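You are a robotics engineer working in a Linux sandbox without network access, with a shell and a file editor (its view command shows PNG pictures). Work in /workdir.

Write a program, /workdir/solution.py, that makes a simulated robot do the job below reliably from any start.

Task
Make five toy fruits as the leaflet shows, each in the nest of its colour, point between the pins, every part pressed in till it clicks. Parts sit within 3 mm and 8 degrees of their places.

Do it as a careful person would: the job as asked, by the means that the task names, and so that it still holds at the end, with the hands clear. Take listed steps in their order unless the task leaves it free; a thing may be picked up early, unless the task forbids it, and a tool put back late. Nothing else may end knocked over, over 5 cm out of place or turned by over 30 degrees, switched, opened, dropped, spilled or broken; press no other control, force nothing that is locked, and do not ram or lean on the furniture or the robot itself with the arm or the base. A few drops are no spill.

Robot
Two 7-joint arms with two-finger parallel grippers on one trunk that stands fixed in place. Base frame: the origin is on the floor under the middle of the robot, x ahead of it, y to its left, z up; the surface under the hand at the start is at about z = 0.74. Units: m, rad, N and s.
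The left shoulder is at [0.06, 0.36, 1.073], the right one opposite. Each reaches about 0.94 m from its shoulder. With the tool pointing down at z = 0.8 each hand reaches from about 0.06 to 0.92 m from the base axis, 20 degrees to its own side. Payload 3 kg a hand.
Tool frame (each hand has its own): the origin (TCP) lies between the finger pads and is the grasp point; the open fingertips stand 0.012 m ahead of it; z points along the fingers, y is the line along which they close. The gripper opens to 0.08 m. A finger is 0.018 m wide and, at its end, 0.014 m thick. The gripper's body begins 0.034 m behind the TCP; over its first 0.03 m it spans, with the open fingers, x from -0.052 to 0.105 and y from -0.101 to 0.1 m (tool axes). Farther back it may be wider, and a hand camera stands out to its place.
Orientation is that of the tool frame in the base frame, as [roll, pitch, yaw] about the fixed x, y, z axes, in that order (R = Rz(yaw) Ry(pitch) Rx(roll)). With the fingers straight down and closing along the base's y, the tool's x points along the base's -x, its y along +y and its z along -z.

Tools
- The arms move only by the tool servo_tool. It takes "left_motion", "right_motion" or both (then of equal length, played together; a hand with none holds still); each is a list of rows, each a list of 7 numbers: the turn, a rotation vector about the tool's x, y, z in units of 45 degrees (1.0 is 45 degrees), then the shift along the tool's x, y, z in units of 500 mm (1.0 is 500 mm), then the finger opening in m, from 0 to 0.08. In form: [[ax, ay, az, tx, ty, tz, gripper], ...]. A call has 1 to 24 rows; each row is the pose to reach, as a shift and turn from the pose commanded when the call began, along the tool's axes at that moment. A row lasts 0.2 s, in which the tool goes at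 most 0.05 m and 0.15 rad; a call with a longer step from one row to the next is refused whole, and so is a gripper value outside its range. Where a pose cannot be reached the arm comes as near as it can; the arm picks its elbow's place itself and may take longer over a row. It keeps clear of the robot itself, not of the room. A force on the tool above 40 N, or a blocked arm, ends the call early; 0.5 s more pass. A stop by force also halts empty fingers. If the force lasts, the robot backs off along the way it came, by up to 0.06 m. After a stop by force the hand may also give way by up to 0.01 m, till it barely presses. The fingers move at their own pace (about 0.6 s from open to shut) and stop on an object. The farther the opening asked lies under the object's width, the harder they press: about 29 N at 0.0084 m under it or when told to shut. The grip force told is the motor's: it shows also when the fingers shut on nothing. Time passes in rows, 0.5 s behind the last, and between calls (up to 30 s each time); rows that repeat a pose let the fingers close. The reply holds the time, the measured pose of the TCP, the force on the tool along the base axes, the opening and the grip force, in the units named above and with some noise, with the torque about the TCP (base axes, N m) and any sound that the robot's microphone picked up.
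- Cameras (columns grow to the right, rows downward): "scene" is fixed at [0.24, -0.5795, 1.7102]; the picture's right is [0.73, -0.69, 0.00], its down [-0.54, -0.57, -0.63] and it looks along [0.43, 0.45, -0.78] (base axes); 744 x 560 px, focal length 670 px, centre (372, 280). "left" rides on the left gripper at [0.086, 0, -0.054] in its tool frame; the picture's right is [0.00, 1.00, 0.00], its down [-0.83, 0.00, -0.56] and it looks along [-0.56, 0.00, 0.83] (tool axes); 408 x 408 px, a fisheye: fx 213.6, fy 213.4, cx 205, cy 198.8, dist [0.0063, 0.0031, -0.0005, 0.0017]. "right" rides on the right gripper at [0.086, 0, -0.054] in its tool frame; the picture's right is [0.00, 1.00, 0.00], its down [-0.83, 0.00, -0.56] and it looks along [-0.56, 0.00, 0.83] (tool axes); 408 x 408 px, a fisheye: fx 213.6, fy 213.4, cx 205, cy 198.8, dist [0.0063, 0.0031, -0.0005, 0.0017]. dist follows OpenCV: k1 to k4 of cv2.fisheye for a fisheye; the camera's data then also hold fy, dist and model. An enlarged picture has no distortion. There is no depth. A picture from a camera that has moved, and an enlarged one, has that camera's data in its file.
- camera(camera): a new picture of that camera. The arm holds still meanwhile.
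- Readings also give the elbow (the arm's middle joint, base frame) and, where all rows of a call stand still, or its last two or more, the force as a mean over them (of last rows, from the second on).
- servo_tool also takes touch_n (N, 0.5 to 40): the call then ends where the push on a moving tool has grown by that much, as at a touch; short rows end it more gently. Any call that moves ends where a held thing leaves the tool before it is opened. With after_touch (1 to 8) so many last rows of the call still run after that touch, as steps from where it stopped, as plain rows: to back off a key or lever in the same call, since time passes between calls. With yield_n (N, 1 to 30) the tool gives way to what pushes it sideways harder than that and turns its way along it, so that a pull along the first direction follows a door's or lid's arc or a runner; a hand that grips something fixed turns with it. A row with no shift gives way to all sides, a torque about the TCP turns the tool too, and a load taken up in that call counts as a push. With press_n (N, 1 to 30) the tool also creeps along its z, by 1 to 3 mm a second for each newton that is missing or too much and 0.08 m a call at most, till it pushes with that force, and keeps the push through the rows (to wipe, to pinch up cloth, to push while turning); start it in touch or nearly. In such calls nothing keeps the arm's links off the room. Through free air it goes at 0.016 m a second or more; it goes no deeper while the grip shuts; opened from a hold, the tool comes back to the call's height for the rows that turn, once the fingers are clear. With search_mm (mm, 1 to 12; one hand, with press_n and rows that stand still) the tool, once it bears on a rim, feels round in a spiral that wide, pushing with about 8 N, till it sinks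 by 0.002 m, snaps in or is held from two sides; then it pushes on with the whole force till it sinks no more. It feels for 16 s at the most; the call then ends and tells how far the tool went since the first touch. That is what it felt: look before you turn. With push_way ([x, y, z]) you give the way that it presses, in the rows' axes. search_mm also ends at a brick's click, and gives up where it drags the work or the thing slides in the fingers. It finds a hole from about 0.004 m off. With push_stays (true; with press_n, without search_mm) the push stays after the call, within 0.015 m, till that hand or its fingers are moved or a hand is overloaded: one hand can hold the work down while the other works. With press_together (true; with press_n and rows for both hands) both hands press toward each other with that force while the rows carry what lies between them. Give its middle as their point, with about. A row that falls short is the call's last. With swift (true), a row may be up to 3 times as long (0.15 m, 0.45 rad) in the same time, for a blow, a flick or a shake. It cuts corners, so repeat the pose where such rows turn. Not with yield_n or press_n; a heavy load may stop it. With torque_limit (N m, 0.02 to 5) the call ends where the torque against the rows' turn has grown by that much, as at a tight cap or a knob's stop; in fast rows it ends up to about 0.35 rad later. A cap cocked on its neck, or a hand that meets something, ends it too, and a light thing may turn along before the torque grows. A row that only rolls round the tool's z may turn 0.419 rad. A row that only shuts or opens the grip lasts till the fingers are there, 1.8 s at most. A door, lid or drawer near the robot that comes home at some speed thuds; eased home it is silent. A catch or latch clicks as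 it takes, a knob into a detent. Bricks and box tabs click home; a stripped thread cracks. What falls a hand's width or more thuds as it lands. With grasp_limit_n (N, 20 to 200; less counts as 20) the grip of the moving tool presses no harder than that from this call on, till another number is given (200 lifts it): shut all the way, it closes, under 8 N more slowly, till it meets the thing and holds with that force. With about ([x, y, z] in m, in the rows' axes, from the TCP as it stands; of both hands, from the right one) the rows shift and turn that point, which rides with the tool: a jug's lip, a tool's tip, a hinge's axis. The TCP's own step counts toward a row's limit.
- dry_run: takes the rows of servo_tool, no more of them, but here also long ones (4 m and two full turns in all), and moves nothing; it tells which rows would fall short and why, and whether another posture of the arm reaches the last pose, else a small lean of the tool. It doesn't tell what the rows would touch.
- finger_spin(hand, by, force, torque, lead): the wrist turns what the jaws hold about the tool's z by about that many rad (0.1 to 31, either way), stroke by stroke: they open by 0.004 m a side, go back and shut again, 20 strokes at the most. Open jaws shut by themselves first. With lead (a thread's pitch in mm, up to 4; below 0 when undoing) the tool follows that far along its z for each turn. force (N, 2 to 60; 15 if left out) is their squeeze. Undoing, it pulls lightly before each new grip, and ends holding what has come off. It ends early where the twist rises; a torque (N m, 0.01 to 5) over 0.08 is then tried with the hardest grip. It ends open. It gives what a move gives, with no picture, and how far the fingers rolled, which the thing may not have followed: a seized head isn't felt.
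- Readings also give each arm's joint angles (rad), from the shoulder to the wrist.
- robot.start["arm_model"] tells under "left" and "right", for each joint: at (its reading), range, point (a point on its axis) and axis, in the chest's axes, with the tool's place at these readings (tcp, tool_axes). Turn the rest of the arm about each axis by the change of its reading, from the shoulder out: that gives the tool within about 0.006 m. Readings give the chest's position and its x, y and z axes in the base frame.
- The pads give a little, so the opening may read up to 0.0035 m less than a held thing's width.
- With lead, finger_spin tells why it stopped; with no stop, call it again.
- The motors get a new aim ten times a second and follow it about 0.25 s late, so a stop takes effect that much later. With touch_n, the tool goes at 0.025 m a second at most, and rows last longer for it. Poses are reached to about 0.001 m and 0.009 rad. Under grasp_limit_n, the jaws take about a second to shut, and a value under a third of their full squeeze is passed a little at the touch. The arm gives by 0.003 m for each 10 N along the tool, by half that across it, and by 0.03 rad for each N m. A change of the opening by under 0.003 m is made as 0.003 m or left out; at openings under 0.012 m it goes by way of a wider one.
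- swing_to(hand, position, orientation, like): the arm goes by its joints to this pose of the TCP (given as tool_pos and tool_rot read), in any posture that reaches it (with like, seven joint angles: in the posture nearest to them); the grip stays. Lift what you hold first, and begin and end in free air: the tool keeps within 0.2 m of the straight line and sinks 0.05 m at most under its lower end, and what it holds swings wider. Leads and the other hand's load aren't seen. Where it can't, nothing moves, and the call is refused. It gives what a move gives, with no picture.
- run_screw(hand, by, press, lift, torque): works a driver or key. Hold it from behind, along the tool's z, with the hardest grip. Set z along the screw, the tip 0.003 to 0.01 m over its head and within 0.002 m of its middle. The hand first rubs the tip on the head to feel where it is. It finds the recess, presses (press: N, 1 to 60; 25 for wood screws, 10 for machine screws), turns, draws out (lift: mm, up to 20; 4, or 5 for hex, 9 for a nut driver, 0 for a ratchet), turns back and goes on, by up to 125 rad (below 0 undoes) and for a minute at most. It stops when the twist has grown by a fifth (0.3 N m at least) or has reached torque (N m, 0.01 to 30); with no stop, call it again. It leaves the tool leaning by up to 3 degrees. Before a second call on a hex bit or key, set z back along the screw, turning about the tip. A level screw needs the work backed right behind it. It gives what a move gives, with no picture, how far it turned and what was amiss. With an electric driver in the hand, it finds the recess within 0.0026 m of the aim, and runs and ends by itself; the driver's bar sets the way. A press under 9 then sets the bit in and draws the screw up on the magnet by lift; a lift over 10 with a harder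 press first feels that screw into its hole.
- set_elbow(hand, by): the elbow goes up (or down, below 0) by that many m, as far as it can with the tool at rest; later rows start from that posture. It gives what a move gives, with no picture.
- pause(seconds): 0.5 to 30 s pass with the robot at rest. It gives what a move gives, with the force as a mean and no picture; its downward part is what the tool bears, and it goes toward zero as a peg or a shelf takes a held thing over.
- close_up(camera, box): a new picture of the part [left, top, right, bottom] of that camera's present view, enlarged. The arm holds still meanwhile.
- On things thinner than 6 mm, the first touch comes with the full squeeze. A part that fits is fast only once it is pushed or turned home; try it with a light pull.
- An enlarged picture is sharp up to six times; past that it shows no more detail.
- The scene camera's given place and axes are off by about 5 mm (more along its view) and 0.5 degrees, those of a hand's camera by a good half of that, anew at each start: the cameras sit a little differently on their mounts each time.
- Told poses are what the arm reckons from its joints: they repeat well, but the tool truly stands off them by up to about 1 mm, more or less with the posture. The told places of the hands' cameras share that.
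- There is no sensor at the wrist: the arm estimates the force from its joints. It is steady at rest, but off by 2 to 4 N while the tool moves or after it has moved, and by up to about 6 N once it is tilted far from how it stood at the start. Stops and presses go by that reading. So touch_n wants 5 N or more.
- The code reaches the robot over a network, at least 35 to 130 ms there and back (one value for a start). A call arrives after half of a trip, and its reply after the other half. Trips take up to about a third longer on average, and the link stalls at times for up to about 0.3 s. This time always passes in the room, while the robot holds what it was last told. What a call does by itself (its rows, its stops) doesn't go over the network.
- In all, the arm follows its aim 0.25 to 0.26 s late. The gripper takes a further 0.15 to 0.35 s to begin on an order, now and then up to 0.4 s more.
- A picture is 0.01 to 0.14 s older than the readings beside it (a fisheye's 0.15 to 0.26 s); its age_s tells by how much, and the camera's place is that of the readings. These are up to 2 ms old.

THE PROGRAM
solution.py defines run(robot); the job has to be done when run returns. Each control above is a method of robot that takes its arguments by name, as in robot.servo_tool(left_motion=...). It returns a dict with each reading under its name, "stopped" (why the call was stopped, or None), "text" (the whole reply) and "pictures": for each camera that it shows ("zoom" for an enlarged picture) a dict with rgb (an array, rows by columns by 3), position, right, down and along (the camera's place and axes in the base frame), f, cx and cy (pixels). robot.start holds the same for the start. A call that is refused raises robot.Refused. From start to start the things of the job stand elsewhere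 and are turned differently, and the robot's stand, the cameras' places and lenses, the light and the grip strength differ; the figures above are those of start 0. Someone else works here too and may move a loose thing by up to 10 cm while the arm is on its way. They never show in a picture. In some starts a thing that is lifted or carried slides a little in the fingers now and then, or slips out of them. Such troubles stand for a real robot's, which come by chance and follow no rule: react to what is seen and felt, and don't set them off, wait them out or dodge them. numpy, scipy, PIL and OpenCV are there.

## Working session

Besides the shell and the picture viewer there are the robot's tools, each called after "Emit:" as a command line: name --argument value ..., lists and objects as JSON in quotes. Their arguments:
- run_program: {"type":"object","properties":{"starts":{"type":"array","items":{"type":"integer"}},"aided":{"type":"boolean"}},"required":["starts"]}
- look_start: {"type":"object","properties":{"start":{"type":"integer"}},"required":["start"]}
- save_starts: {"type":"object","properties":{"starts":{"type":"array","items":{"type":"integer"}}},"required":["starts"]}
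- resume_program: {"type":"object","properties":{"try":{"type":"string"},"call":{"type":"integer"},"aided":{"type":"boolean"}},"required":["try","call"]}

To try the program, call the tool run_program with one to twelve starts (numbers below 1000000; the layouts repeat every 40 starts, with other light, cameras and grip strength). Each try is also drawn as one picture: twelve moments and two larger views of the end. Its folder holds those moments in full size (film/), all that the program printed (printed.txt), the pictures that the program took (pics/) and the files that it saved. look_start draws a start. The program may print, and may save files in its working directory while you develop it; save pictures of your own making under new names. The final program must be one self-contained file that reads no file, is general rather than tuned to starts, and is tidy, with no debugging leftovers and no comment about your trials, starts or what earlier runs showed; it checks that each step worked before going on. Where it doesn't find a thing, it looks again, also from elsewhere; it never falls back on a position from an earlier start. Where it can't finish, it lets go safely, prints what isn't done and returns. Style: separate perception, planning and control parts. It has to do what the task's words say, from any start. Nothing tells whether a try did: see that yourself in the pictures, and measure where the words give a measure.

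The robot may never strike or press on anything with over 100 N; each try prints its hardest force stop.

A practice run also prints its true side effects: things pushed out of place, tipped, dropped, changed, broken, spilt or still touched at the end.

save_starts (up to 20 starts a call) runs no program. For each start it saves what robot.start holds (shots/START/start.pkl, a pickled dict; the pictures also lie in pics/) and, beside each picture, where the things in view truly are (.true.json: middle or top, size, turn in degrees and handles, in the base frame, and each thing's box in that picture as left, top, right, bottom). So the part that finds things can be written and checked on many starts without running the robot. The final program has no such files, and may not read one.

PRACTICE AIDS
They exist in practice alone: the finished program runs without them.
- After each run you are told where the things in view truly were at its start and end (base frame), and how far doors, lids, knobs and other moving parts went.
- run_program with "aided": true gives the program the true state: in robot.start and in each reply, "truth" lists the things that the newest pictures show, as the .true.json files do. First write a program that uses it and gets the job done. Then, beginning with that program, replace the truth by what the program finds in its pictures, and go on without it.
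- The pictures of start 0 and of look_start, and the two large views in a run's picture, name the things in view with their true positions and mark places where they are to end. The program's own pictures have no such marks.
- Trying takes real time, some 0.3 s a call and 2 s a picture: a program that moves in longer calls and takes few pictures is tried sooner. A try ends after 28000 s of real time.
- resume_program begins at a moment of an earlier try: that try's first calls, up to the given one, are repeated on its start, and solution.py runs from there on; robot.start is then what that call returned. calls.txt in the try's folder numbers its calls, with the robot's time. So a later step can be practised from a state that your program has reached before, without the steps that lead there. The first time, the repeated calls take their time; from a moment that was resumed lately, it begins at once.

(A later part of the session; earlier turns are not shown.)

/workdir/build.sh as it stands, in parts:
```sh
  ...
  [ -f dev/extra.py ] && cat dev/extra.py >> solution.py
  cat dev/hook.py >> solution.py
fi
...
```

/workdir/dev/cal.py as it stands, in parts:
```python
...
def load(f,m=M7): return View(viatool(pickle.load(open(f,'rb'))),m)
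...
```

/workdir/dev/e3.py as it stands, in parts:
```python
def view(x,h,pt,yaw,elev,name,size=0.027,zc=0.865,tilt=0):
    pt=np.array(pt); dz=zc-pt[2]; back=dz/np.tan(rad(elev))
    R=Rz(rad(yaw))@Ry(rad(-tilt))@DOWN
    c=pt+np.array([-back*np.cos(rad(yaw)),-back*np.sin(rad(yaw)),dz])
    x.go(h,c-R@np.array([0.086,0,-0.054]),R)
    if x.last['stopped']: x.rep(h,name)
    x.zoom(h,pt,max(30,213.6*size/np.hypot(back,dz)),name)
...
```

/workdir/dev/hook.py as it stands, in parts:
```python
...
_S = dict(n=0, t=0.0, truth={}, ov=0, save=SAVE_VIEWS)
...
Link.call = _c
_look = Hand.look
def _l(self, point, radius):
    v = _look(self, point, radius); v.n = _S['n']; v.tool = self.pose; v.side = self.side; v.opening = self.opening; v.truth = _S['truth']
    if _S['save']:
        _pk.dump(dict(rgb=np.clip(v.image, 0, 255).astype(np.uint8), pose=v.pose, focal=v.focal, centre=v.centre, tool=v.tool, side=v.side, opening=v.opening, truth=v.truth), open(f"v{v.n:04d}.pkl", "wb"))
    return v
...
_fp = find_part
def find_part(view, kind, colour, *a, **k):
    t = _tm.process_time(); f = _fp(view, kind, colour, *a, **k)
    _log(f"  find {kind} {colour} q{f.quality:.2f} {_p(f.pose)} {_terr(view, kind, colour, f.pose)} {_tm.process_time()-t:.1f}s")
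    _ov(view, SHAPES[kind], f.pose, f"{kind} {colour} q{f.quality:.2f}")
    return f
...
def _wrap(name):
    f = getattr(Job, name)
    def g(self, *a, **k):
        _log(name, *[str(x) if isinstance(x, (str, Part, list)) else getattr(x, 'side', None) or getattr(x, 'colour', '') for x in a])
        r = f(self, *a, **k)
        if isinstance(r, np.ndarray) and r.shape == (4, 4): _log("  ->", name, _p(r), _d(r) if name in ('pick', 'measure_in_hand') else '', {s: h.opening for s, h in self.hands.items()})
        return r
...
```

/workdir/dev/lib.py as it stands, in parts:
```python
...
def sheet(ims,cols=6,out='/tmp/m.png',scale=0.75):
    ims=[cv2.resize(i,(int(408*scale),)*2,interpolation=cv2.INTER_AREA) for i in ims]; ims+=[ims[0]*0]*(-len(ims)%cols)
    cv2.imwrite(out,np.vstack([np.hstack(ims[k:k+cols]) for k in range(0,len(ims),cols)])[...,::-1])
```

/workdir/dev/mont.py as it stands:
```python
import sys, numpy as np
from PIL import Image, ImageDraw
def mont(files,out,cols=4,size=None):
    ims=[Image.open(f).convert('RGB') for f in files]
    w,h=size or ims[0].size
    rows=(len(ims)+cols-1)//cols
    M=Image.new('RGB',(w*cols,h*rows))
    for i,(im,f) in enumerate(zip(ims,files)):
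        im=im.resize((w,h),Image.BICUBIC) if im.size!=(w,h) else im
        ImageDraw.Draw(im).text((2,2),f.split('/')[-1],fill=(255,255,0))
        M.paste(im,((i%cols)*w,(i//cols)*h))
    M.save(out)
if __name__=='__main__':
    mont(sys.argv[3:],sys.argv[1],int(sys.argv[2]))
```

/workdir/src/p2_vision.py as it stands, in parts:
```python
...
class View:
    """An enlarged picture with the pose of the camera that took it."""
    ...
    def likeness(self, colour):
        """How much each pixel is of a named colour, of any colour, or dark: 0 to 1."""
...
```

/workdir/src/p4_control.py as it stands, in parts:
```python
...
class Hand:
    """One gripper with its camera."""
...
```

```bash
cd /workdir && head -c 22000 runs/013_start7/log.txt
```

```text
[   0    0.0] calibrate_cameras
[   6    8.5]   mount q0.86 d[-0.9 -1.1 -1.3] r[ 0.1 -0.   0.1]
[  10   11.3]   mount q0.97 d[-0.2  0.3  5. ] r[ 0.1 -0.1  0.1]
[  10   11.3] locate_leaflet
[  15   20.6]   leaflet q0.50 (859.9,-284.8,740.0) h2.0 l0.0 2.4s
[  15   20.6] locate_jig
[  24   28.0]   jig q0.98 (579.5,-234.4,751.6) h-0.2 l0.0
[  24   28.0] survey ['red', 'orange', 'yellow', 'green', 'leaf', 'purple']
[  32   29.7]   find face red q0.95 (569.3,-459.7,758.7) h-10.5 l1.2 ERR [-0.2 -1.4 -9.4] yaw -0.5 [red face shell] 0.3s
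[  33   29.7]   find face red q0.12 (578.4,-238.7,756.4) h88.8 l2.9 ERR [  5.5 223.9 -11.7] yaw 98.8 [red face shell] 0.3s
[  34   29.7]   find back red q0.78 (495.1,71.1,758.7) h56.2 l1.5 ERR [1.1 2.1 6.7] yaw 0.2 [red back shell] 0.9s
[  35   29.7]   find face orange q0.97 (628.1,-481.8,761.4) h-40.1 l0.6 ERR [-1.2 -0.2 -6.7] yaw -0.1 [orange face shell] 0.3s
[  36   29.7]   find face orange q0.13 (577.4,-118.9,759.6) h88.9 l2.5 ERR [  71.5 -247.3    7.5] yaw 77.9 [orange back shell] 0.2s
[  37   29.7]   find face orange q0.00 (504.7,126.8,760.0) h0.0 l0.0 ERR [ 2.3 -5.2  8. ] yaw -11.0 [orange back shell] 0.2s
[  38   29.7]   find face yellow q0.97 (678.6,-532.5,760.4) h15.0 l0.6 ERR [-0.9 -0.5 -7.7] yaw -0.0 [yellow face shell] 0.3s
[  39   29.7]   find face yellow q0.25 (565.7,-178.0,756.1) h-43.2 l2.6 ERR [ -38.7 -219.5    4.2] yaw -14.2 [yellow back shell] 0.3s
[  40   29.7]   find back yellow q0.66 (608.8,52.0,749.4) h-25.2 l5.2 ERR [ 5.  11.5 -2.9] yaw 3.8 [yellow back shell] 0.9s
[  41   29.7]   find face green q0.12 (578.2,-360.1,757.6) h90.6 l0.2 ERR [-43.9 189.5 -10.4] yaw 95.6 [green face shell] 0.3s
[  42   29.7]   find face green q0.86 (618.2,-547.1,760.1) h-5.0 l0.9 ERR [-0.2 -1.4 -8. ] yaw 0.0 [green face shell] 0.3s
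[  43   29.7]   find back green q0.67 (554.8,86.5,759.3) h-75.3 l4.3 ERR [1.8 0.  7.5] yaw -1.3 [green back shell] 0.8s
[  44   29.7]   find sprig leaf q0.97 (747.6,-294.3,758.4) h-10.6 l5.8 ERR [ 0.  -1.2  0.3] yaw -0.6 [dark leaf sprig] 0.2s
[  45   29.7]   find sprig leaf q0.93 (756.0,-234.2,757.9) h0.0 l6.2 ERR [ 0.4 -1.2 -0.2] yaw -1.0 [dark leaf sprig] 0.2s
[  46   29.7]   find sprig leaf q0.94 (764.0,-171.9,758.2) h-5.8 l6.2 ERR [ 0.4 -0.9  0.1] yaw -0.8 [dark leaf sprig] 0.3s
[  47   29.7]   find sprig leaf q0.89 (772.4,-109.3,758.1) h-14.9 l6.4 ERR [ 0.8 -1.2  0.1] yaw -0.9 [dark leaf sprig] 0.3s
[  48   29.7]   find sprig leaf q0.81 (781.7,-48.2,756.7) h-4.0 l6.3 ERR [ 2.1 -0.1 -1.4] yaw -1.0 [dark leaf sprig] 0.6s
[  49   29.7]   find face purple q0.95 (559.1,-525.7,757.0) h-70.1 l0.4 ERR [ -0.6  -3.1 -11. ] yaw -0.1 [purple face shell] 0.4s
[  50   29.7]   find face purple q0.12 (577.8,-299.5,758.1) h90.5 l0.8 ERR [ 16.8 230.1 -10. ] yaw 160.5 [purple face shell] 0.3s
[  51   29.7]   find back purple q0.72 (616.6,109.4,754.0) h147.1 l3.8 ERR [2.6 7.4 1.9] yaw 1.1 [purple back shell] 0.9s
[  60   46.2]   find back orange q0.97 (502.6,131.1,760.3) h11.6 l4.4 ERR [ 0.2 -0.1  8.5] yaw 0.6 [orange back shell] 0.3s
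[  61   46.2]   find face orange q0.18 (576.4,-100.6,759.8) h-93.3 l2.8 ERR [  70.2 -236.2    7.7] yaw -104.3 [orange back shell] 0.3s
[  62   46.2]   find face yellow q0.20 (575.0,-162.0,757.0) h-97.5 l9.4 ERR [ -32.4 -204.5    4.5] yaw -68.5 [yellow back shell] 0.4s
[  63   46.2]   find back yellow q0.99 (604.2,40.7,760.9) h-28.7 l0.5 ERR [0.4 0.  8.8] yaw 0.3 [yellow back shell] 0.3s
[  64   46.2]   find back green q0.97 (553.6,85.8,760.2) h-74.0 l0.6 ERR [ 0.6 -0.7  8.2] yaw 0.0 [green back shell] 0.3s
[  65   46.2]   find face green q0.00 (578.4,-345.8,760.0) h0.0 l0.0 ERR [-40.  200.2  -8. ] yaw 5.0 [green face shell] 0.2s
[  65   46.2] assemble back orange
[  65   46.2] PLAN orange back shell at (502.6,131.1,760.3) h11.6 l4.4: Grasp(side='left', azimuth=0, pitch=0, flipped=False) final=True cost 4 goal (624.4,-110.5,769.6) h-0.2 l0.0 0.6s
[  65   46.2] pick left orange back shell left
[  68   53.5]   find back orange q0.88 (502.6,131.5,760.2) h11.1 l0.7 ERR [0.2 0.2 8.2] yaw 0.1 [orange back shell] 0.2s
[  72   59.2]    call servo_tool {'touch_n': 8}  [] [0.1, -0.7, 1.1] [0.5023, 0.132, 0.7662] 0.0429
[  77   66.0]   -> pick (-0.1,-0.2,6.4) h-179.9 l179.5 d[-0.1 -0.2  6.4] r[   0.2 -179.7   -0.6] {'left': 0.0331, 'right': 0.0802}
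[  77   66.0] place left orange back shell orange 
[  77   66.0] measure_seat left back orange 
[  79   69.2]   jig q1.00 (579.6,-233.8,752.1) h0.0 l0.0
[  79   69.2]   -> measure_seat (624.1,-109.7,770.1) h0.0 l0.0  {'left': 0.0331, 'right': 0.0802}
[  79   69.2] measure_in_hand left orange back shell 
[  80   69.2]   find back orange q0.91 (579.7,-110.2,813.6) h0.1 l0.5 ERR [ 0.3 -0.2  7.6] yaw 0.1 [orange back shell] 0.2s
[  80   69.2]   -> measure_in_hand (-0.6,0.1,6.6) h179.8 l179.5 d[-0.6  0.1  6.6] r[  -0.3 -179.9   -0.8] {'left': 0.0331, 'right': 0.0802}
[  85   76.9]    call servo_tool {'press_n': 14}  ['heard: snap'] [-3.2, 2.7, 13.1] [0.6244, -0.1104, 0.7766] 0.0331
[  85   76.9] let_go left orange back shell 
[  88   81.5] assemble sprig orange
[  88   81.5] PLAN sprig at (772.4,-109.3,758.1) h-14.9 l6.4: Grasp(side='right', azimuth=0, pitch=0, flipped=False) final=True cost 34 goal (604.7,-109.7,771.1) h0.0 l0.0 0.1s
[  90   87.6] pick right sprig right
[  94   94.5]   find sprig leaf q0.98 (771.7,-108.6,757.6) h-14.6 l6.0 ERR [ 0.1 -0.5 -0.5] yaw -0.6 [dark leaf sprig] 0.1s
[  98  100.1]    call servo_tool {'touch_n': 8}  [] [0.6, 1.0, 2.2] [0.7615, -0.1061, 0.7642] 0.0502
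[ 103  107.0]   -> pick (-10.2,0.3,6.7) h-179.8 l179.9 d[-10.2   0.3   6.7] r[ -0.4 179.9   0. ] {'left': 0.0429, 'right': 0.0388}
[ 103  107.0] place right sprig orange 
[ 103  107.0] measure_seat right sprig orange 
[ 105  109.6]   -> measure_seat (605.1,-110.4,771.0) h-0.3 l0.0  {'left': 0.0429, 'right': 0.0388}
[ 105  109.6] measure_in_hand right sprig 
[ 106  109.6]   find sprig leaf q0.79 (635.6,-108.6,821.2) h-0.4 l0.5 ERR [ 0.  -0.6 -0.8] yaw -0.4 [dark leaf sprig] 0.5s
[ 106  109.6]   -> measure_in_hand (-10.6,0.2,7.3) h-179.6 l179.4 d[-10.6   0.2   7.3] r[ -0.7 180.    1. ] {'left': 0.0429, 'right': 0.0388}
[ 113  118.5] let_go right sprig 
[ 115  121.3] press_home sprig orange
[ 116  123.2] measure_seat right sprig orange 
[ 118  125.0]   -> measure_seat (605.0,-110.4,770.7) h-0.3 l0.1  {'left': 0.0429, 'right': 0.0}
[ 119  125.0]   find sprig leaf q0.91 (604.4,-110.4,771.7) h1.3 l0.2 ERR [-0.2 -0.4 -0.3] yaw 0.3 [dark leaf sprig] 0.1s
[ 124  132.6]    call servo_tool {'press_n': 16}  ['heard: snap'] [-4.8, -1.4, 15.0] [0.6083, -0.1105, 0.7853] 0.0
[ 126  135.1] assemble face orange
[ 126  135.1] PLAN orange face shell at (628.1,-481.8,761.4) h-40.1 l0.6: Grasp(side='right', azimuth=0, pitch=0, flipped=False) final=True cost 0 goal (624.4,-110.5,771.1) h-0.3 l0.1 0.3s
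[ 126  135.1] pick right orange face shell right
[ 130  141.5]   find face orange q0.96 (628.4,-481.2,759.8) h-40.0 l1.2 ERR [-0.9  0.4 -8.3] yaw -0.0 [orange face shell] 0.2s
[ 133  146.0]    call servo_tool {'touch_n': 8}  [] [0.1, -0.1, -0.4] [0.6281, -0.4818, 0.7706] 0.0437
[ 136  150.1]   -> pick (-0.0,0.0,10.7) h179.9 l179.8 d[-0.   0.  10.7] r[  0.1 179.8   0.2] {'left': 0.0429, 'right': 0.0331}
[ 136  150.1] place right orange face shell orange 
[ 136  150.1] measure_seat right face orange 
[ 139  154.7]   -> measure_seat (624.5,-110.4,770.9) h-0.2 l0.1  {'left': 0.0429, 'right': 0.0331}
[ 139  154.7] measure_in_hand right orange face shell 
[ 140  154.7]   find face orange q0.83 (624.9,-110.7,815.5) h-0.1 l0.4 ERR [ 0.5 -0.7 -9.5] yaw -0.1 [orange face shell] 0.4s
[ 140  154.7]   -> measure_in_hand (-0.9,0.1,12.0) h179.7 l179.6 d[-0.9  0.1 12. ] r[  -0.5 -179.8    0.5] {'left': 0.0429, 'right': 0.0331}
[ 145  162.5]    call servo_tool {'press_n': 14}  ['heard: snap'] [-5.9, -2.7, 14.9] [0.6239, -0.1103, 0.7824] 0.0331
[ 145  162.5] let_go right orange face shell 
[ 148  167.0] assemble back yellow
[ 148  167.0] PLAN yellow back shell at (604.2,40.7,760.9) h-28.7 l0.5: Grasp(side='right', azimuth=0, pitch=0, flipped=False) final=True cost 0 goal (624.1,-171.7,770.1) h0.0 l0.0 0.5s
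[ 148  167.0] pick right yellow back shell right
[ 151  171.3]   find back yellow q0.95 (603.8,40.9,759.7) h-29.1 l0.1 ERR [-0.1  0.1  7.7] yaw -0.1 [yellow back shell] 0.2s
[ 155  177.2]    call servo_tool {'touch_n': 8}  [] [2.2, 0.5, 1.5] [0.6034, 0.0415, 0.7666] 0.0441
[ 160  183.7]   -> pick (-0.3,-0.6,6.1) h-179.9 l179.7 d[-0.3 -0.6  6.1] r[   0.1 -179.7    0.1] {'left': 0.0429, 'right': 0.0331}
[ 160  183.7] place right yellow back shell yellow 
[ 160  183.7] measure_seat right back yellow 
[ 162  186.7]   jig q0.99 (579.2,-234.2,751.5) h-0.3 l0.0
[ 162  186.7]   -> measure_seat (623.9,-172.4,769.5) h-0.3 l0.0  {'left': 0.0429, 'right': 0.0331}
[ 162  186.7] measure_in_hand right yellow back shell 
[ 163  186.7]   find back yellow q0.89 (580.8,-171.7,813.0) h-0.2 l0.6 ERR [0.4 0.2 7.1] yaw -0.2 [yellow back shell] 0.2s
[ 163  186.7]   -> measure_in_hand (-1.0,0.1,6.9) h-179.7 l179.5 d[-1.   0.1  6.9] r[ -0.4 179.5  -0. ] {'left': 0.0429, 'right': 0.0331}
[ 167  193.3]    call servo_tool {'press_n': 14}  ['heard: snap'] [0.4, 0.7, 12.9] [0.624, -0.1723, 0.7764] 0.0331
[ 167  193.3] let_go right yellow back shell 
[ 170  198.0] assemble back red
[ 170  198.0] PLAN red back shell at (495.1,71.1,758.7) h56.2 l1.5: Grasp(side='right', azimuth=0, pitch=0, flipped=False) final=True cost 2 goal (623.7,-234.4,769.5) h-0.3 l0.0 0.5s
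[ 170  198.0] pick right red back shell right
[ 172  202.1]   find back red q0.79 (494.0,69.2,759.6) h56.0 l0.4 ERR [0.  0.2 7.6] yaw 0.0 [red back shell] 0.5s
[ 175  206.9]    call servo_tool {'touch_n': 8}  [] [0.3, 0.1, 1.8] [0.4944, 0.0693, 0.7656] 0.0429
[ 180  213.3]   -> pick (0.1,-0.9,6.1) h-179.9 l179.5 d[ 0.1 -0.9  6.1] r[   0.2 -179.6    0.5] {'left': 0.0429, 'right': 0.0331}
[ 180  213.3] place right red back shell red 
[ 180  213.3] measure_seat right back red 
[ 182  216.9]   jig q1.00 (579.5,-234.2,751.4) h-0.3 l0.0
[ 182  216.9]   -> measure_seat (624.0,-234.4,769.4) h-0.3 l0.0  {'left': 0.0429, 'right': 0.0331}
[ 182  216.9] measure_in_hand right red back shell 
[ 183  216.9]   find back red q0.92 (579.5,-233.6,813.8) h0.2 l0.6 ERR [0.1 0.4 6.8] yaw -0.8 [red back shell] 0.2s
[ 183  216.9]   -> measure_in_hand (-0.3,0.0,6.1) h179.7 l179.7 d[-0.3  0.   6.1] r[  0.5 179.7  -0.1] {'left': 0.0429, 'right': 0.0331}
[ 188  224.7]    call servo_tool {'press_n': 14}  ['heard: snap'] [-2.7, -0.8, 13.4] [0.6246, -0.2341, 0.7753] 0.0331
[ 188  224.7] let_go right red back shell 
[ 191  229.4] assemble back purple
[ 191  229.4] PLAN purple back shell at (616.6,109.4,754.0) h147.1 l3.8: Grasp(side='right', azimuth=0, pitch=0, flipped=False) final=True cost 5 goal (623.6,-296.4,769.4) h-0.3 l0.0 0.5s
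[ 191  229.4] pick right purple back shell right
[ 195  238.3]   find back purple q0.65 (611.3,103.6,756.2) h143.1 l2.9 ERR [-2.6  1.8  4.1] yaw -2.9 [purple back shell] 0.6s
[ 197  242.3]    call servo_tool {'touch_n': 8}  [] [-0.4, 0.3, 1.2] [0.6106, 0.1036, 0.7623] 0.0433
[ 202  248.7]   -> pick (0.2,-0.0,6.5) h-180.0 l179.5 d[ 0.2 -0.   6.5] r[  0.  179.5  -0.4] {'left': 0.0429, 'right': 0.0331}
[ 202  248.7] place right purple back shell purple 
[ 202  248.7] measure_seat right back purple 
[ 206  257.2]   jig q1.00 (579.4,-234.0,751.6) h-0.2 l0.0
[ 206  257.2]   -> measure_seat (623.7,-296.2,769.6) h-0.2 l0.0  {'left': 0.0429, 'right': 0.0331}
[ 206  257.2] measure_in_hand right purple back shell 
[ 207  257.2]   find back purple q0.88 (577.6,-295.4,816.9) h2.4 l3.0 ERR [ 0.2 -0.2  7.1] yaw -0.6 [purple back shell] 0.2s
[ 207  257.2]   -> measure_in_hand (2.6,0.0,2.9) h177.0 l176.4 d[2.6 0.  2.9] r[  4.7 177.1  -3.4] {'left': 0.0429, 'right': 0.0331}
[ 212  265.0]    call servo_tool {'press_n': 14}  [] [-2.4, -2.1, 12.8] [0.6279, -0.2961, 0.7733] 0.0331
[ 213  267.6]    call servo_tool {'press_n': 19}  [] [-4.3, -0.7, 19.1] [0.628, -0.2961, 0.7733] 0.0331
[ 213  267.6] let_go right purple back shell 
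[ 216  272.2] press_home purple back shell purple
[ 217  273.7] measure_seat right back purple 
[ 219  275.7]   jig q1.00 (579.7,-234.2,751.8) h-0.4 l0.0
[ 219  275.7]   -> measure_seat (623.8,-296.5,769.8) h-0.4 l0.0  {'left': 0.0429, 'right': 0.0179}
[ 220  275.7]   find back purple q0.67 (627.0,-296.3,769.2) h0.4 l0.2 ERR [ 2.6 -0.3  5.2] yaw -0.6 [purple back shell] 0.4s
[ 220  275.7] PRINT purple fruit: the purple back shell lies askew
[ 220  275.7] recover
[ 221  277.5] PLAN purple back shell at (627.0,-296.3,769.2) h0.4 l0.2: Grasp(side='right', azimuth=0, pitch=0, flipped=False) final=True cost 0 goal (623.8,-296.5,769.8) h-0.4 l0.0 0.4s
[ 221  277.5] pick right purple back shell right
[ 224  281.0]   find back purple q0.85 (624.8,-296.0,770.3) h0.3 l1.0 ERR [0.4 0.  6.2] yaw -0.7 [purple back shell] 0.2s
[ 228  286.7]    call servo_tool {'touch_n': 8}  [] [-0.3, 0.7, 1.1] [0.6257, -0.2959, 0.7767] 0.0429
[ 232  291.8]   -> pick (0.2,-0.1,6.4) h-180.0 l179.6 d[ 0.2 -0.1  6.4] r[ -0.1 179.7   0.4] {'left': 0.0429, 'right': 0.0331}
[ 232  291.8] place right purple back shell purple 
[ 232  291.8] measure_seat right back purple 
[ 234  293.5]   jig q1.00 (579.5,-234.3,751.5) h-0.2 l0.0
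[ 234  293.5]   -> measure_seat (623.7,-296.4,769.5) h-0.2 l0.0  {'left': 0.0429, 'right': 0.0331}
[ 234  293.5] measure_in_hand right purple back shell 
[ 235  293.5]   find back purple q0.92 (578.9,-296.6,814.1) h-0.4 l1.1 ERR [ 0.5 -0.6  7.1] yaw -0.4 [purple back shell] 0.2s
[ 235  293.5]   -> measure_in_hand (0.2,0.1,6.1) h-179.8 l178.7 d[0.2 0.1 6.1] r[ -0.3 178.7  -0.5] {'left': 0.0429, 'right': 0.0331}
[ 240  301.4]    call servo_tool {'press_n': 14}  ['heard: snap'] [-2.4, 0.6, 13.6] [0.6254, -0.2964, 0.7746] 0.0331
[ 240  301.4] let_go right purple back shell 
[ 243  305.7] assemble back green
[ 243  305.7] PLAN green back shell at (553.6,85.8,760.2) h-74.0 l0.6: Grasp(side='right', azimuth=12, pitch=0, flipped=False) final=True cost 4 goal (623.5,-358.4,769.5) h-0.2 l0.0 0.5s
[ 243  305.7] pick right green back shell right
[ 246  310.7]   find back green q0.95 (553.2,86.3,759.7) h-73.8 l0.3 ERR [ 0.2 -0.1  7.7] yaw 0.2 [green back shell] 0.2s
[ 250  316.3]    call servo_tool {'touch_n': 8}  [] [1.6, 0.3, 1.0] [0.5534, 0.0853, 0.767] 0.0433
[ 253  320.2]   -> pick (-0.2,0.0,6.3) h-167.8 l179.8 d[-0.2  0.   6.3] r[-19.1 179.   -0.4] {'left': 0.0429, 'right': 0.0327}
[ 253  320.2] place right green back shell green 
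[ 253  320.2] measure_seat right back green 
[ 256  325.2]   jig q0.91 (579.8,-234.3,751.6) h-0.2 l0.0
[ 256  325.2]   -> measure_seat (623.9,-358.4,769.6) h-0.2 l0.0  {'left': 0.0429, 'right': 0.0327}
[ 256  325.2] measure_in_hand right green back shell 
[ 257  325.2]   find back green q0.86 (579.9,-357.8,812.7) h-0.3 l0.4 ERR [0.5 0.2 6.8] yaw -0.3 [green back shell] 0.3s
[ 257  325.2]   -> measure_in_hand (-1.4,0.1,7.0) h-167.9 l179.8 d[-1.4  0.1  7. ] r[-19.  178.8  -0. ] {'left': 0.0429, 'right': 0.0327}
[ 262  333.1]    call servo_tool {'press_n': 14}  ['heard: snap'] [-1.8, -0.3, 14.8] [0.6236, -0.3583, 0.7764] 0.0327
[ 262  333.1] let_go right green back shell 
[ 265  337.6] assemble sprig yellow
[ 265  337.6] PLAN sprig at (764.0,-171.9,758.2) h-5.8 l6.2: Grasp(side='right', azimuth=0, pitch=0, flipped=False) final=True cost 3 goal (604.5,-172.3,770.5) h-0.3 l0.0 0.1s
[ 265  337.6] pick right sprig right
[ 268  342.2]   find sprig leaf q0.99 (763.3,-171.0,757.5) h-5.8 l5.8 ERR [-0.3  0.1 -0.6] yaw -0.8 [dark leaf sprig] 0.2s
[ 272  347.8]    call servo_tool {'touch_n': 8}  [] [1.4, 0.2, 1.1] [0.7523, -0.1703, 0.7631] 0.0498
[ 277  354.2]   -> pick (-9.7,0.2,7.5) h180.0 l179.6 d[-9.7  0.2  7.5] r[  0.  179.6  -0. ] {'left': 0.0429, 'right': 0.0388}
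[ 277  354.2] place right sprig yellow 
[ 277  354.2] measure_seat right sprig yellow 
[ 279  356.8]   -> measure_seat (605.1,-172.3,770.7) h0.2 l0.1  {'left': 0.0429, 'right': 0.0388}
[ 279  356.8] measure_in_hand right sprig 
[ 280  356.8]   find sprig leaf q0.83 (636.0,-172.2,820.2) h-0.5 l0.9 ERR [-0.6 -0.2 -0.8] yaw 0.5 [dark leaf sprig] 0.4s
[ 280  356.8]   -> measure_in_hand (-11.5,-0.1,7.1) h-179.8 l179.0 d[-11.5  -0.1   7.1] r[ -0.3 179.3  -1.2] {'left': 0.0429, 'right': 0.0388}
[ 287  365.8] let_go right sprig 
[ 289  368.7] press_home sprig yellow
[ 290  370.5] measure_seat right sprig yellow 
[ 292  372.3]   -> measure_seat (604.9,-172.3,770.5) h0.2 l0.1  {'left': 0.0429, 'right': 0.0}
[ 293  372.3]   find sprig leaf q0.94 (604.2,-172.2,771.7) h-3.1 l0.1 ERR [-0.4 -0.2 -0.3] yaw -0.1 [dark leaf sprig] 0.2s
[ 296  377.5]    call servo_tool {'press_n': 16}  ['heard: snap'] [-5.2, -2.8, 16.5] [0.6088, -0.1718, 0.7854] 0.0
[ 298  380.1] assemble sprig red
[ 298  380.1] PLAN sprig at (756.0,-234.2,757.9) h0.0 l6.2: Grasp(side='right', azimuth=0, pitch=0, flipped=False) final=True cost 50 goal (604.6,-234.3,770.4) h-0.3 l0.0 0.2s
[ 298  380.1] pick right sprig right
[ 301  384.6]   find sprig leaf q0.99 (755.1,-233.2,757.7) h0.1 l5.8 ERR [-0.5 -0.2 -0.4] yaw -0.9 [dark leaf sprig] 0.2s
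[ 305  390.2]    call servo_tool {'touch_n': 8}  [] [1.8, 0.7, 4.4] [0.7446, -0.2333, 0.7645] 0.0502
[ 310  397.1]   -> pick (-10.1,-0.2,7.1) h179.7 l179.8 d[-10.1  -0.2   7.1] r[  0.4 179.8   0.3] {'left': 0.0429, 'right': 0.0388}
[ 310  397.1] place right sprig red 
[ 310  397.1] measure_seat right sprig red 
[ 312  399.7]   -> measure_seat (605.3,-234.2,770.6) h-0.3 l0.0  {'left': 0.0429, 'right': 0.0388}
[ 312  399.7] measure_in_hand right sprig 
[ 313  399.7]   find sprig leaf q0.75 (634.5,-236.2,820.3) h-5.1 l1.6 ERR [-1.1 -0.2 -0.7] yaw -1.1 [dark leaf sprig] 0.4s
[ 313  399.7]   -> measure_in_hand (-10.6,-0.7,7.0) h-175.6 l178.2 d[-10.6  -0.7   7. ] r[ -6.9 179.7   2.8] {'left': 0.0429, 'right': 0.0388}
[ 319  407.6] let_go right sprig 
[ 321  410.3] press_home sprig red
[ 322  412.2] measure_seat right sprig red 
[ 324  414.0]   -> measure_seat (605.1,-234.2,770.6) h-0.2 l0.1  {'left': 0.0429, 'right': 0.0}
[ 325  414.0]   find sprig leaf q0.94 (604.2,-234.4,771.9) h2.1 l0.9 ERR [-0.4 -0.4 -0.1] yaw 0.1 [dark leaf sprig] 0.2s
[ 329  420.4]    call servo_tool {'press_n': 16}  ['heard: snap'] [-6.3, -1.2, 15.8] [0.6082, -0.2343, 0.7854] 0.0
[ 331  423.0] assemble sprig purple
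[ 331  423.0] PLAN sprig at (747.6,-294.3,758.4) h-10.6 l5.8: Grasp(side='right', azimuth=0, pitch=0, flipped=False) final=True cost 2 goal (604.3,-296.4,770.5) h-0.2 l0.0 0.1s
[ 331  423.0] pick right sprig right
[ 334  427.2]   find sprig leaf q0.18 (753.1,-286.5,757.9) h-36.7 l5.7 ERR [-10.4  -8.1   9.8] yaw -96.7 [dark leaf sprig] 0.1s
[ 334  427.2] PRINT purple fruit: the sprig is not where it was
[ 334  427.2] recover
[ 335  428.5] survey ['leaf']
[ 344  432.7]   find sprig leaf q0.91 (604.8,-235.3,771.4) h1.8 l1.2 ERR [-0.8 -1.3  0.4] yaw -0.2 [dark leaf sprig] 0.2s
[ 345  432.7]   find sprig leaf q0.90 (605.4,-172.7,770.6) h-2.4 l0.5 ERR [-0.1 -0.7 -0.4] yaw -0.4 [dark leaf sprig] 0.3s
[ 346  432.7]   find sprig leaf q0.73 (606.0,-110.7,769.6) h1.0 l0.3 ERR [ 0.4 -0.7 -1.4] yaw 0.0 [dark leaf sprig] 0.5s
[ 347  432.7]   find sprig leaf q0.71 (763.2,-278.9,747.7) h57.9 l4.0 ERR [-0.1 -1.4 -0.3] yaw -2.1 [dark leaf sprig] 0.6s
[ 348  432.7]   find sprig leaf q0.72 (606.4,-110.0,768.5) h1.1 l0.6 ERR [ 0.8  0.  -2.5] yaw 0.1 [dark leaf sprig] 0.5s
[ 348  432.7] PRINT purple fruit: no sprig for the purple fruit was found
[ 348  432.7] recover
[ 348  432.7] survey ['leaf']
[ 356  436.7]   find sprig leaf q0.91 (604.9,-172.7,771.0) h-2.4 l0.6 ERR [-0.7 -0.7 -0. ] yaw -0.4 [dark leaf sprig] 0.3s
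[ 357  436.7]   find sprig leaf q0.94 (604.5,-235.1,771.7) h1.9 l1.2 ERR [-1.1 -1.1  0.7] yaw -0.1 [dark leaf sprig] 0.2s
[ 358  436.7]   find sprig leaf q0.73 (605.4,-110.7,770.2) h1.1 l0.3 ERR [-0.2 -0.7 -0.8] yaw 0.1 [dark leaf sprig] 0.5s
[ 359  436.7]   find sprig leaf q0.72 (763.3,-278.3,747.4) h58.2 l3.8 ERR [-0.  -0.8 -0.6] yaw -1.8 [dark leaf sprig] 0.6s
[ 360  436.7]   find sprig leaf q0.72 (606.1,-109.4,768.2) h1.2 l0.7 ERR [ 0.5  0.6 -2.8] yaw 0.2 [dark leaf sprig] 0.5s
[ 360  436.7] PRINT purple fruit: no sprig for the purple fruit was found
[ 360  436.7] recover
[ 360  436.7] survey ['leaf']
[ 368  440.6]   find sprig leaf q0.93 (604.7,-235.3,771.4) h1.9 l1.3 ERR [-0.9 -1.3  0.4] yaw -0.1 [dark leaf sprig] 0.2s
[ 369  440.6]   find sprig leaf q0.91 (605.2,-172.8,770.6) h-2.4 l0.6 ERR [-0.4 -0.8 -0.4] yaw -0.4 [dark leaf sprig] 0.3s
[ 370  440.6]   find sprig leaf q0.72 (605.6,-111.0,770.3) h1.1 l0.3 ERR [-0.  -1.  -0.7] yaw 0.1 [dark leaf sprig] 0.5s
[ 371  440.6]   find sprig leaf q0.74 (762.7,-278.6,748.4) h58.1 l3.8 ERR [-0.7 -1.1  0.4] yaw -1.9 [dark leaf sprig] 0.6s
[ 372  440.6]   find sprig leaf q0.72 (605.8,-110.4,769.5) h1.2 l0.5 ERR [ 0.2 -0.4 -1.5] yaw 0.2 [dark leaf sprig] 0.5s
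[ 372  440.6] PLAN sprig at (762.7,-278.6,748.4) h58.1 l3.8: Grasp(side='right', azimuth=0, pitch=5, flipped=False) final=True cost 7 goal (604.3,-296.4,770.5) h-0.2 l0.0 0.0s
[ 372  440.6] pick right sprig right
[ 375  448.7]   find sprig leaf q0.72 (762.7,-277.8,747.6) h59.9 l5.8 ERR [-0.6 -0.4 -0.5] yaw -0.1 [dark leaf sprig] 0.4s
[ 377  452.2]    call servo_tool {'touch_n': 8}  [] [-2.0, 0.6, 5.1] [0.7588, -0.2867, 0.7568] 0.0505
[ 380  455.7] PRINT purple fruit: the right arm fell short
[ 380  455.7] recover
[ 382  458.4] survey ['leaf']
[ 391  463.6]   find sprig leaf q0.94 (604.4,-235.5,771.7) h1.8 l1.2 ERR [-1.2 -1.5  0.6] yaw -0.2 [dark leaf sprig] 0.2s
[ 392  463.6]   find sprig leaf q0.92 (605.0,-173.0,770.8) h-2.5 l0.7 ERR [-0.6 -1.  -0.2] yaw -0.5 [dark leaf sprig] 0.3s
[ 393  463.6]   find sprig leaf q0.72 (606.0,-110.2,768.7) h1.1 l0.7 ERR [ 0.4 -0.2 -2.3] yaw 0.1 [dark leaf sprig] 0.5s
[ 394  463.6]   find sprig leaf q0.75 (762.7,-279.0,747.9) h58.0 l3.8 ERR [-0.6 -1.6 -0.2] yaw -2.0 [dark leaf sprig] 0.6s
[ 395  463.6]   find sprig leaf q0.71 (605.9,-110.2,768.9) h1.1 l0.6 ERR [ 0.3 -0.3 -2.1] yaw 0.1 [dark leaf sprig] 0.5s
[ 395  463.6] PLAN sprig at (762.7,-279.0,747.9)
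```

View /workdir/runs/013_start7/film.png

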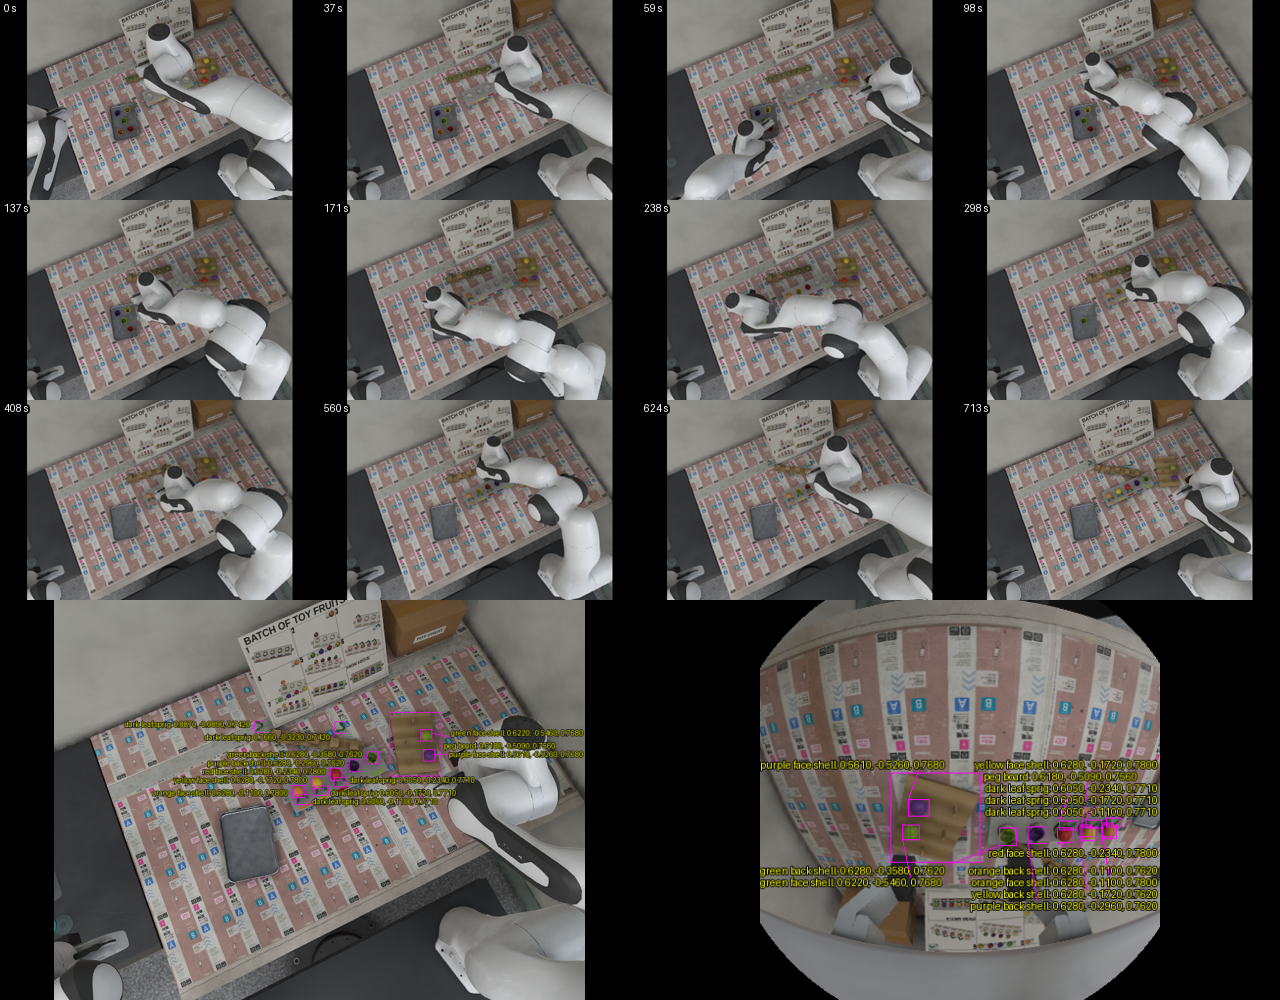

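```bash
cd /workdir/runs/013_start7 && ls film pics | head -40; python3 ../../dev/mont.py /tmp/m.png 4 ov0094.jpg ov0268.jpg ov0301.jpg ov0334.jpg ov0106.jpg ov0280.jpg ov0313.jpg ov0347.jpg ov0195.jpg ov0220.jpg ov0037.jpg ov0375.jpg
```

```text
film:
00_0s.png
01_37s.png
02_59s.png
03_98s.png
04_137s.png
05_171s.png
06_238s.png
07_298s.png
08_408s.png
09_560s.png
10_624s.png
11_713s.png

pics:
000_left.json
000_left.png
000_right.json
000_right.png
000_scene.json
000_scene.png
005_left.json
005_left.png
006_zoom.json
006_zoom.png
007_zoom.json
007_zoom.png
010_right.json
010_right.png
011_zoom.json
011_zoom.png
012_zoom.json
012_zoom.png
016_zoom.json
016_zoom.png
018_zoom.json
018_zoom.png
021_zoom.json
021_zoom.png
022_zoom.json
```

View /tmp/m.png

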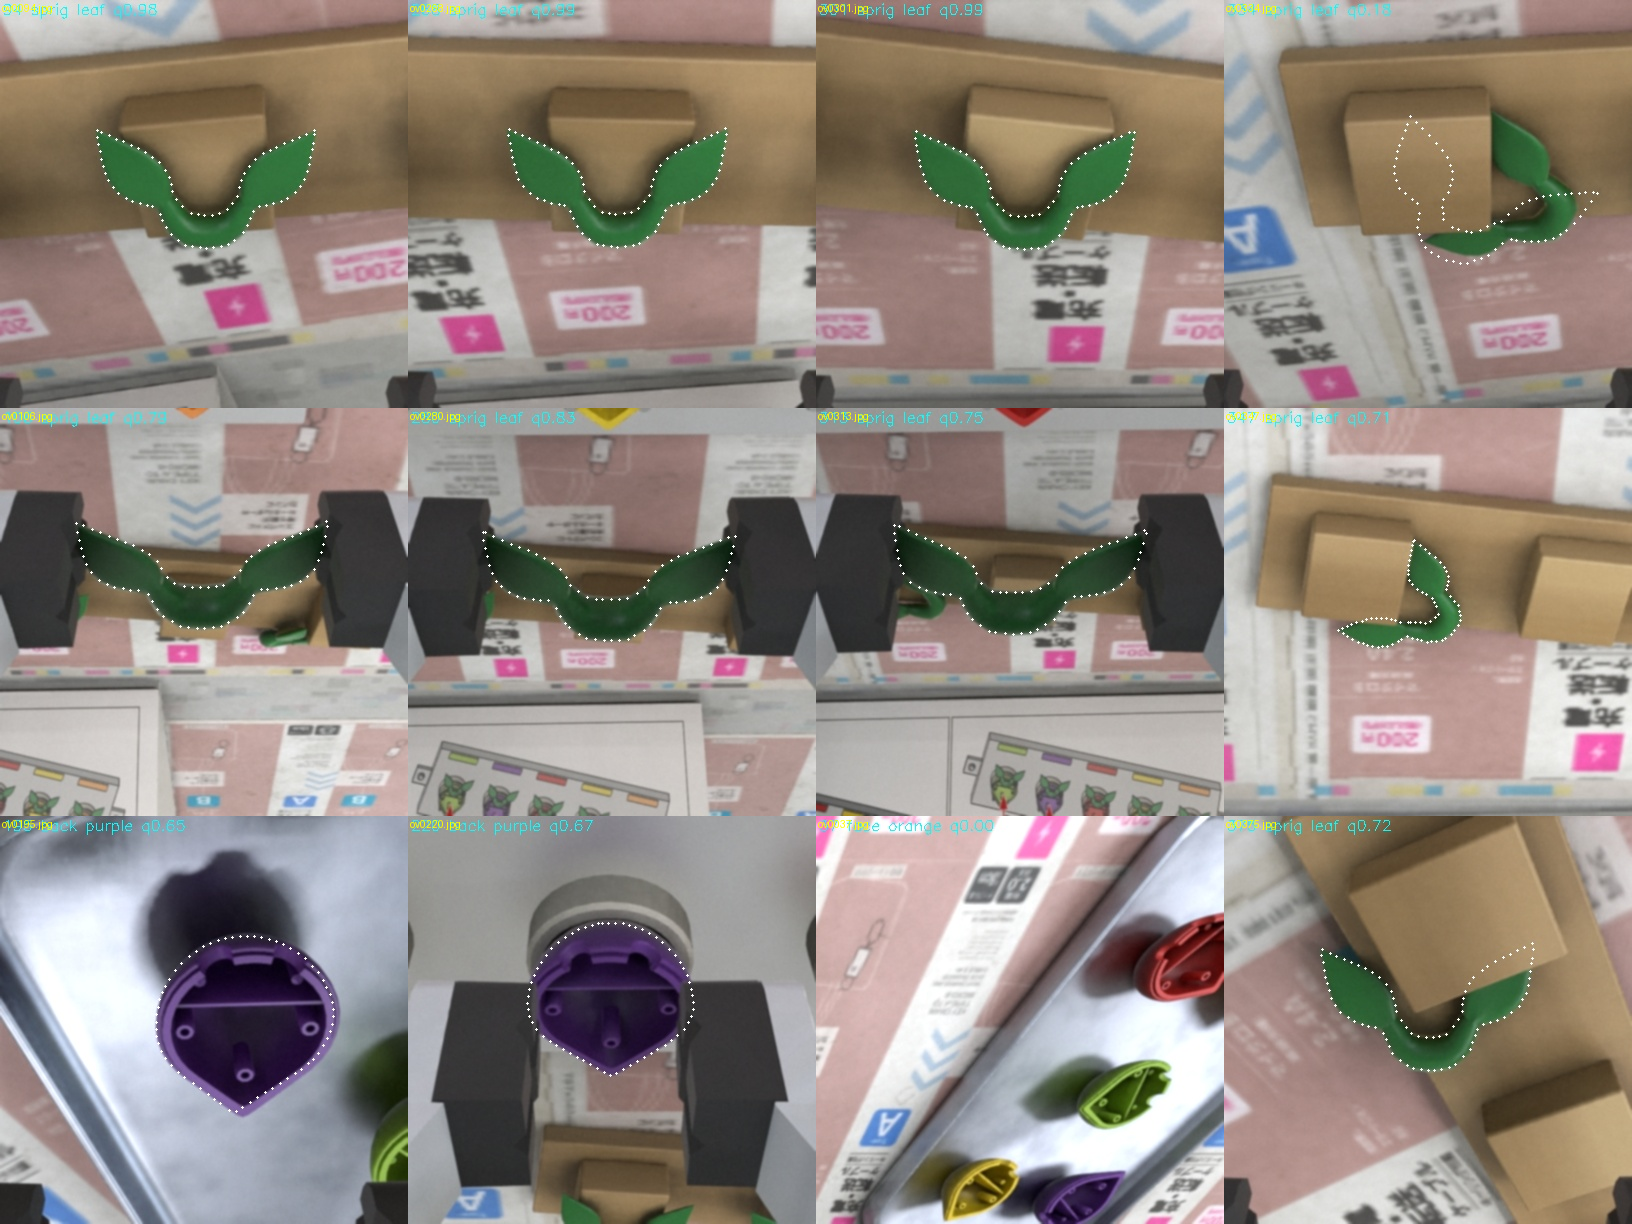

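```bash
cd /workdir && python3 - <<'EOF'
import re
s=open('dev/hook.py').read()
s=s.replace("""_look = Hand.look
""","""_vi = View.__init__
def _v(self, picture, pose, white):
    _vi(self, picture, pose, white); self.picture = {k: picture[k] for k in ('rgb', 'f', 'cx', 'cy')}; self.white = white
View.__init__ = _v
_look = Hand.look
""")
s=s.replace("dict(rgb=np.clip(v.image, 0, 255).astype(np.uint8), pose=v.pose, focal=v.focal, centre=v.centre,","dict(picture=v.picture, white=v.white, pose=v.pose,")
s=s.replace("""    t = _tm.process_time(); f = _fp(view, kind, colour, *a, **k)
""","""    t = _tm.process_time(); f = _fp(view, kind, colour, *a, **k)
    if _S['save']: _pk.dump(dict(kind=kind, colour=colour, a=a, k={x: y for x, y in k.items() if x != 'visible'}, pose=f.pose, q=f.quality, why=_S.get('why')), open(f"f{view.n:04d}.pkl", "wb"))
""")
s=s.replace("""    def g(self, *a, **k):
""","""    def g(self, *a, **k):
        _S['why'] = name
""")
open('dev/hook.py','w').write(s)
EOF
cat > /tmp/a.py <<'EOF'
import sys; sys.path.insert(0,'/workdir/dev')
from lib import *
ims=[]
for n in (195,220,224,207,51,172):
    d=pickle.load(open(f'/workdir/runs/013_start7/v{n:04d}.pkl','rb'))
    v=View(dict(rgb=d['rgb'],f=d['focal'],cx=d['centre'][0]+.5,cy=d['centre'][1]+.5),d['pose'],np.ones(3,np.float32))
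    g=(255*(v.image/255)**0.5).clip(0,255).astype(np.uint8)
    L=v.likeness('purple' if n!=172 else 'red')
    ims+=[g,np.dstack([L*255]*3).astype(np.uint8),np.dstack([v.hsv[...,1]*255]*3).astype(np.uint8)]
sheet(ims,6)
EOF
python3 /tmp/a.py
```

```text
(no output)
```

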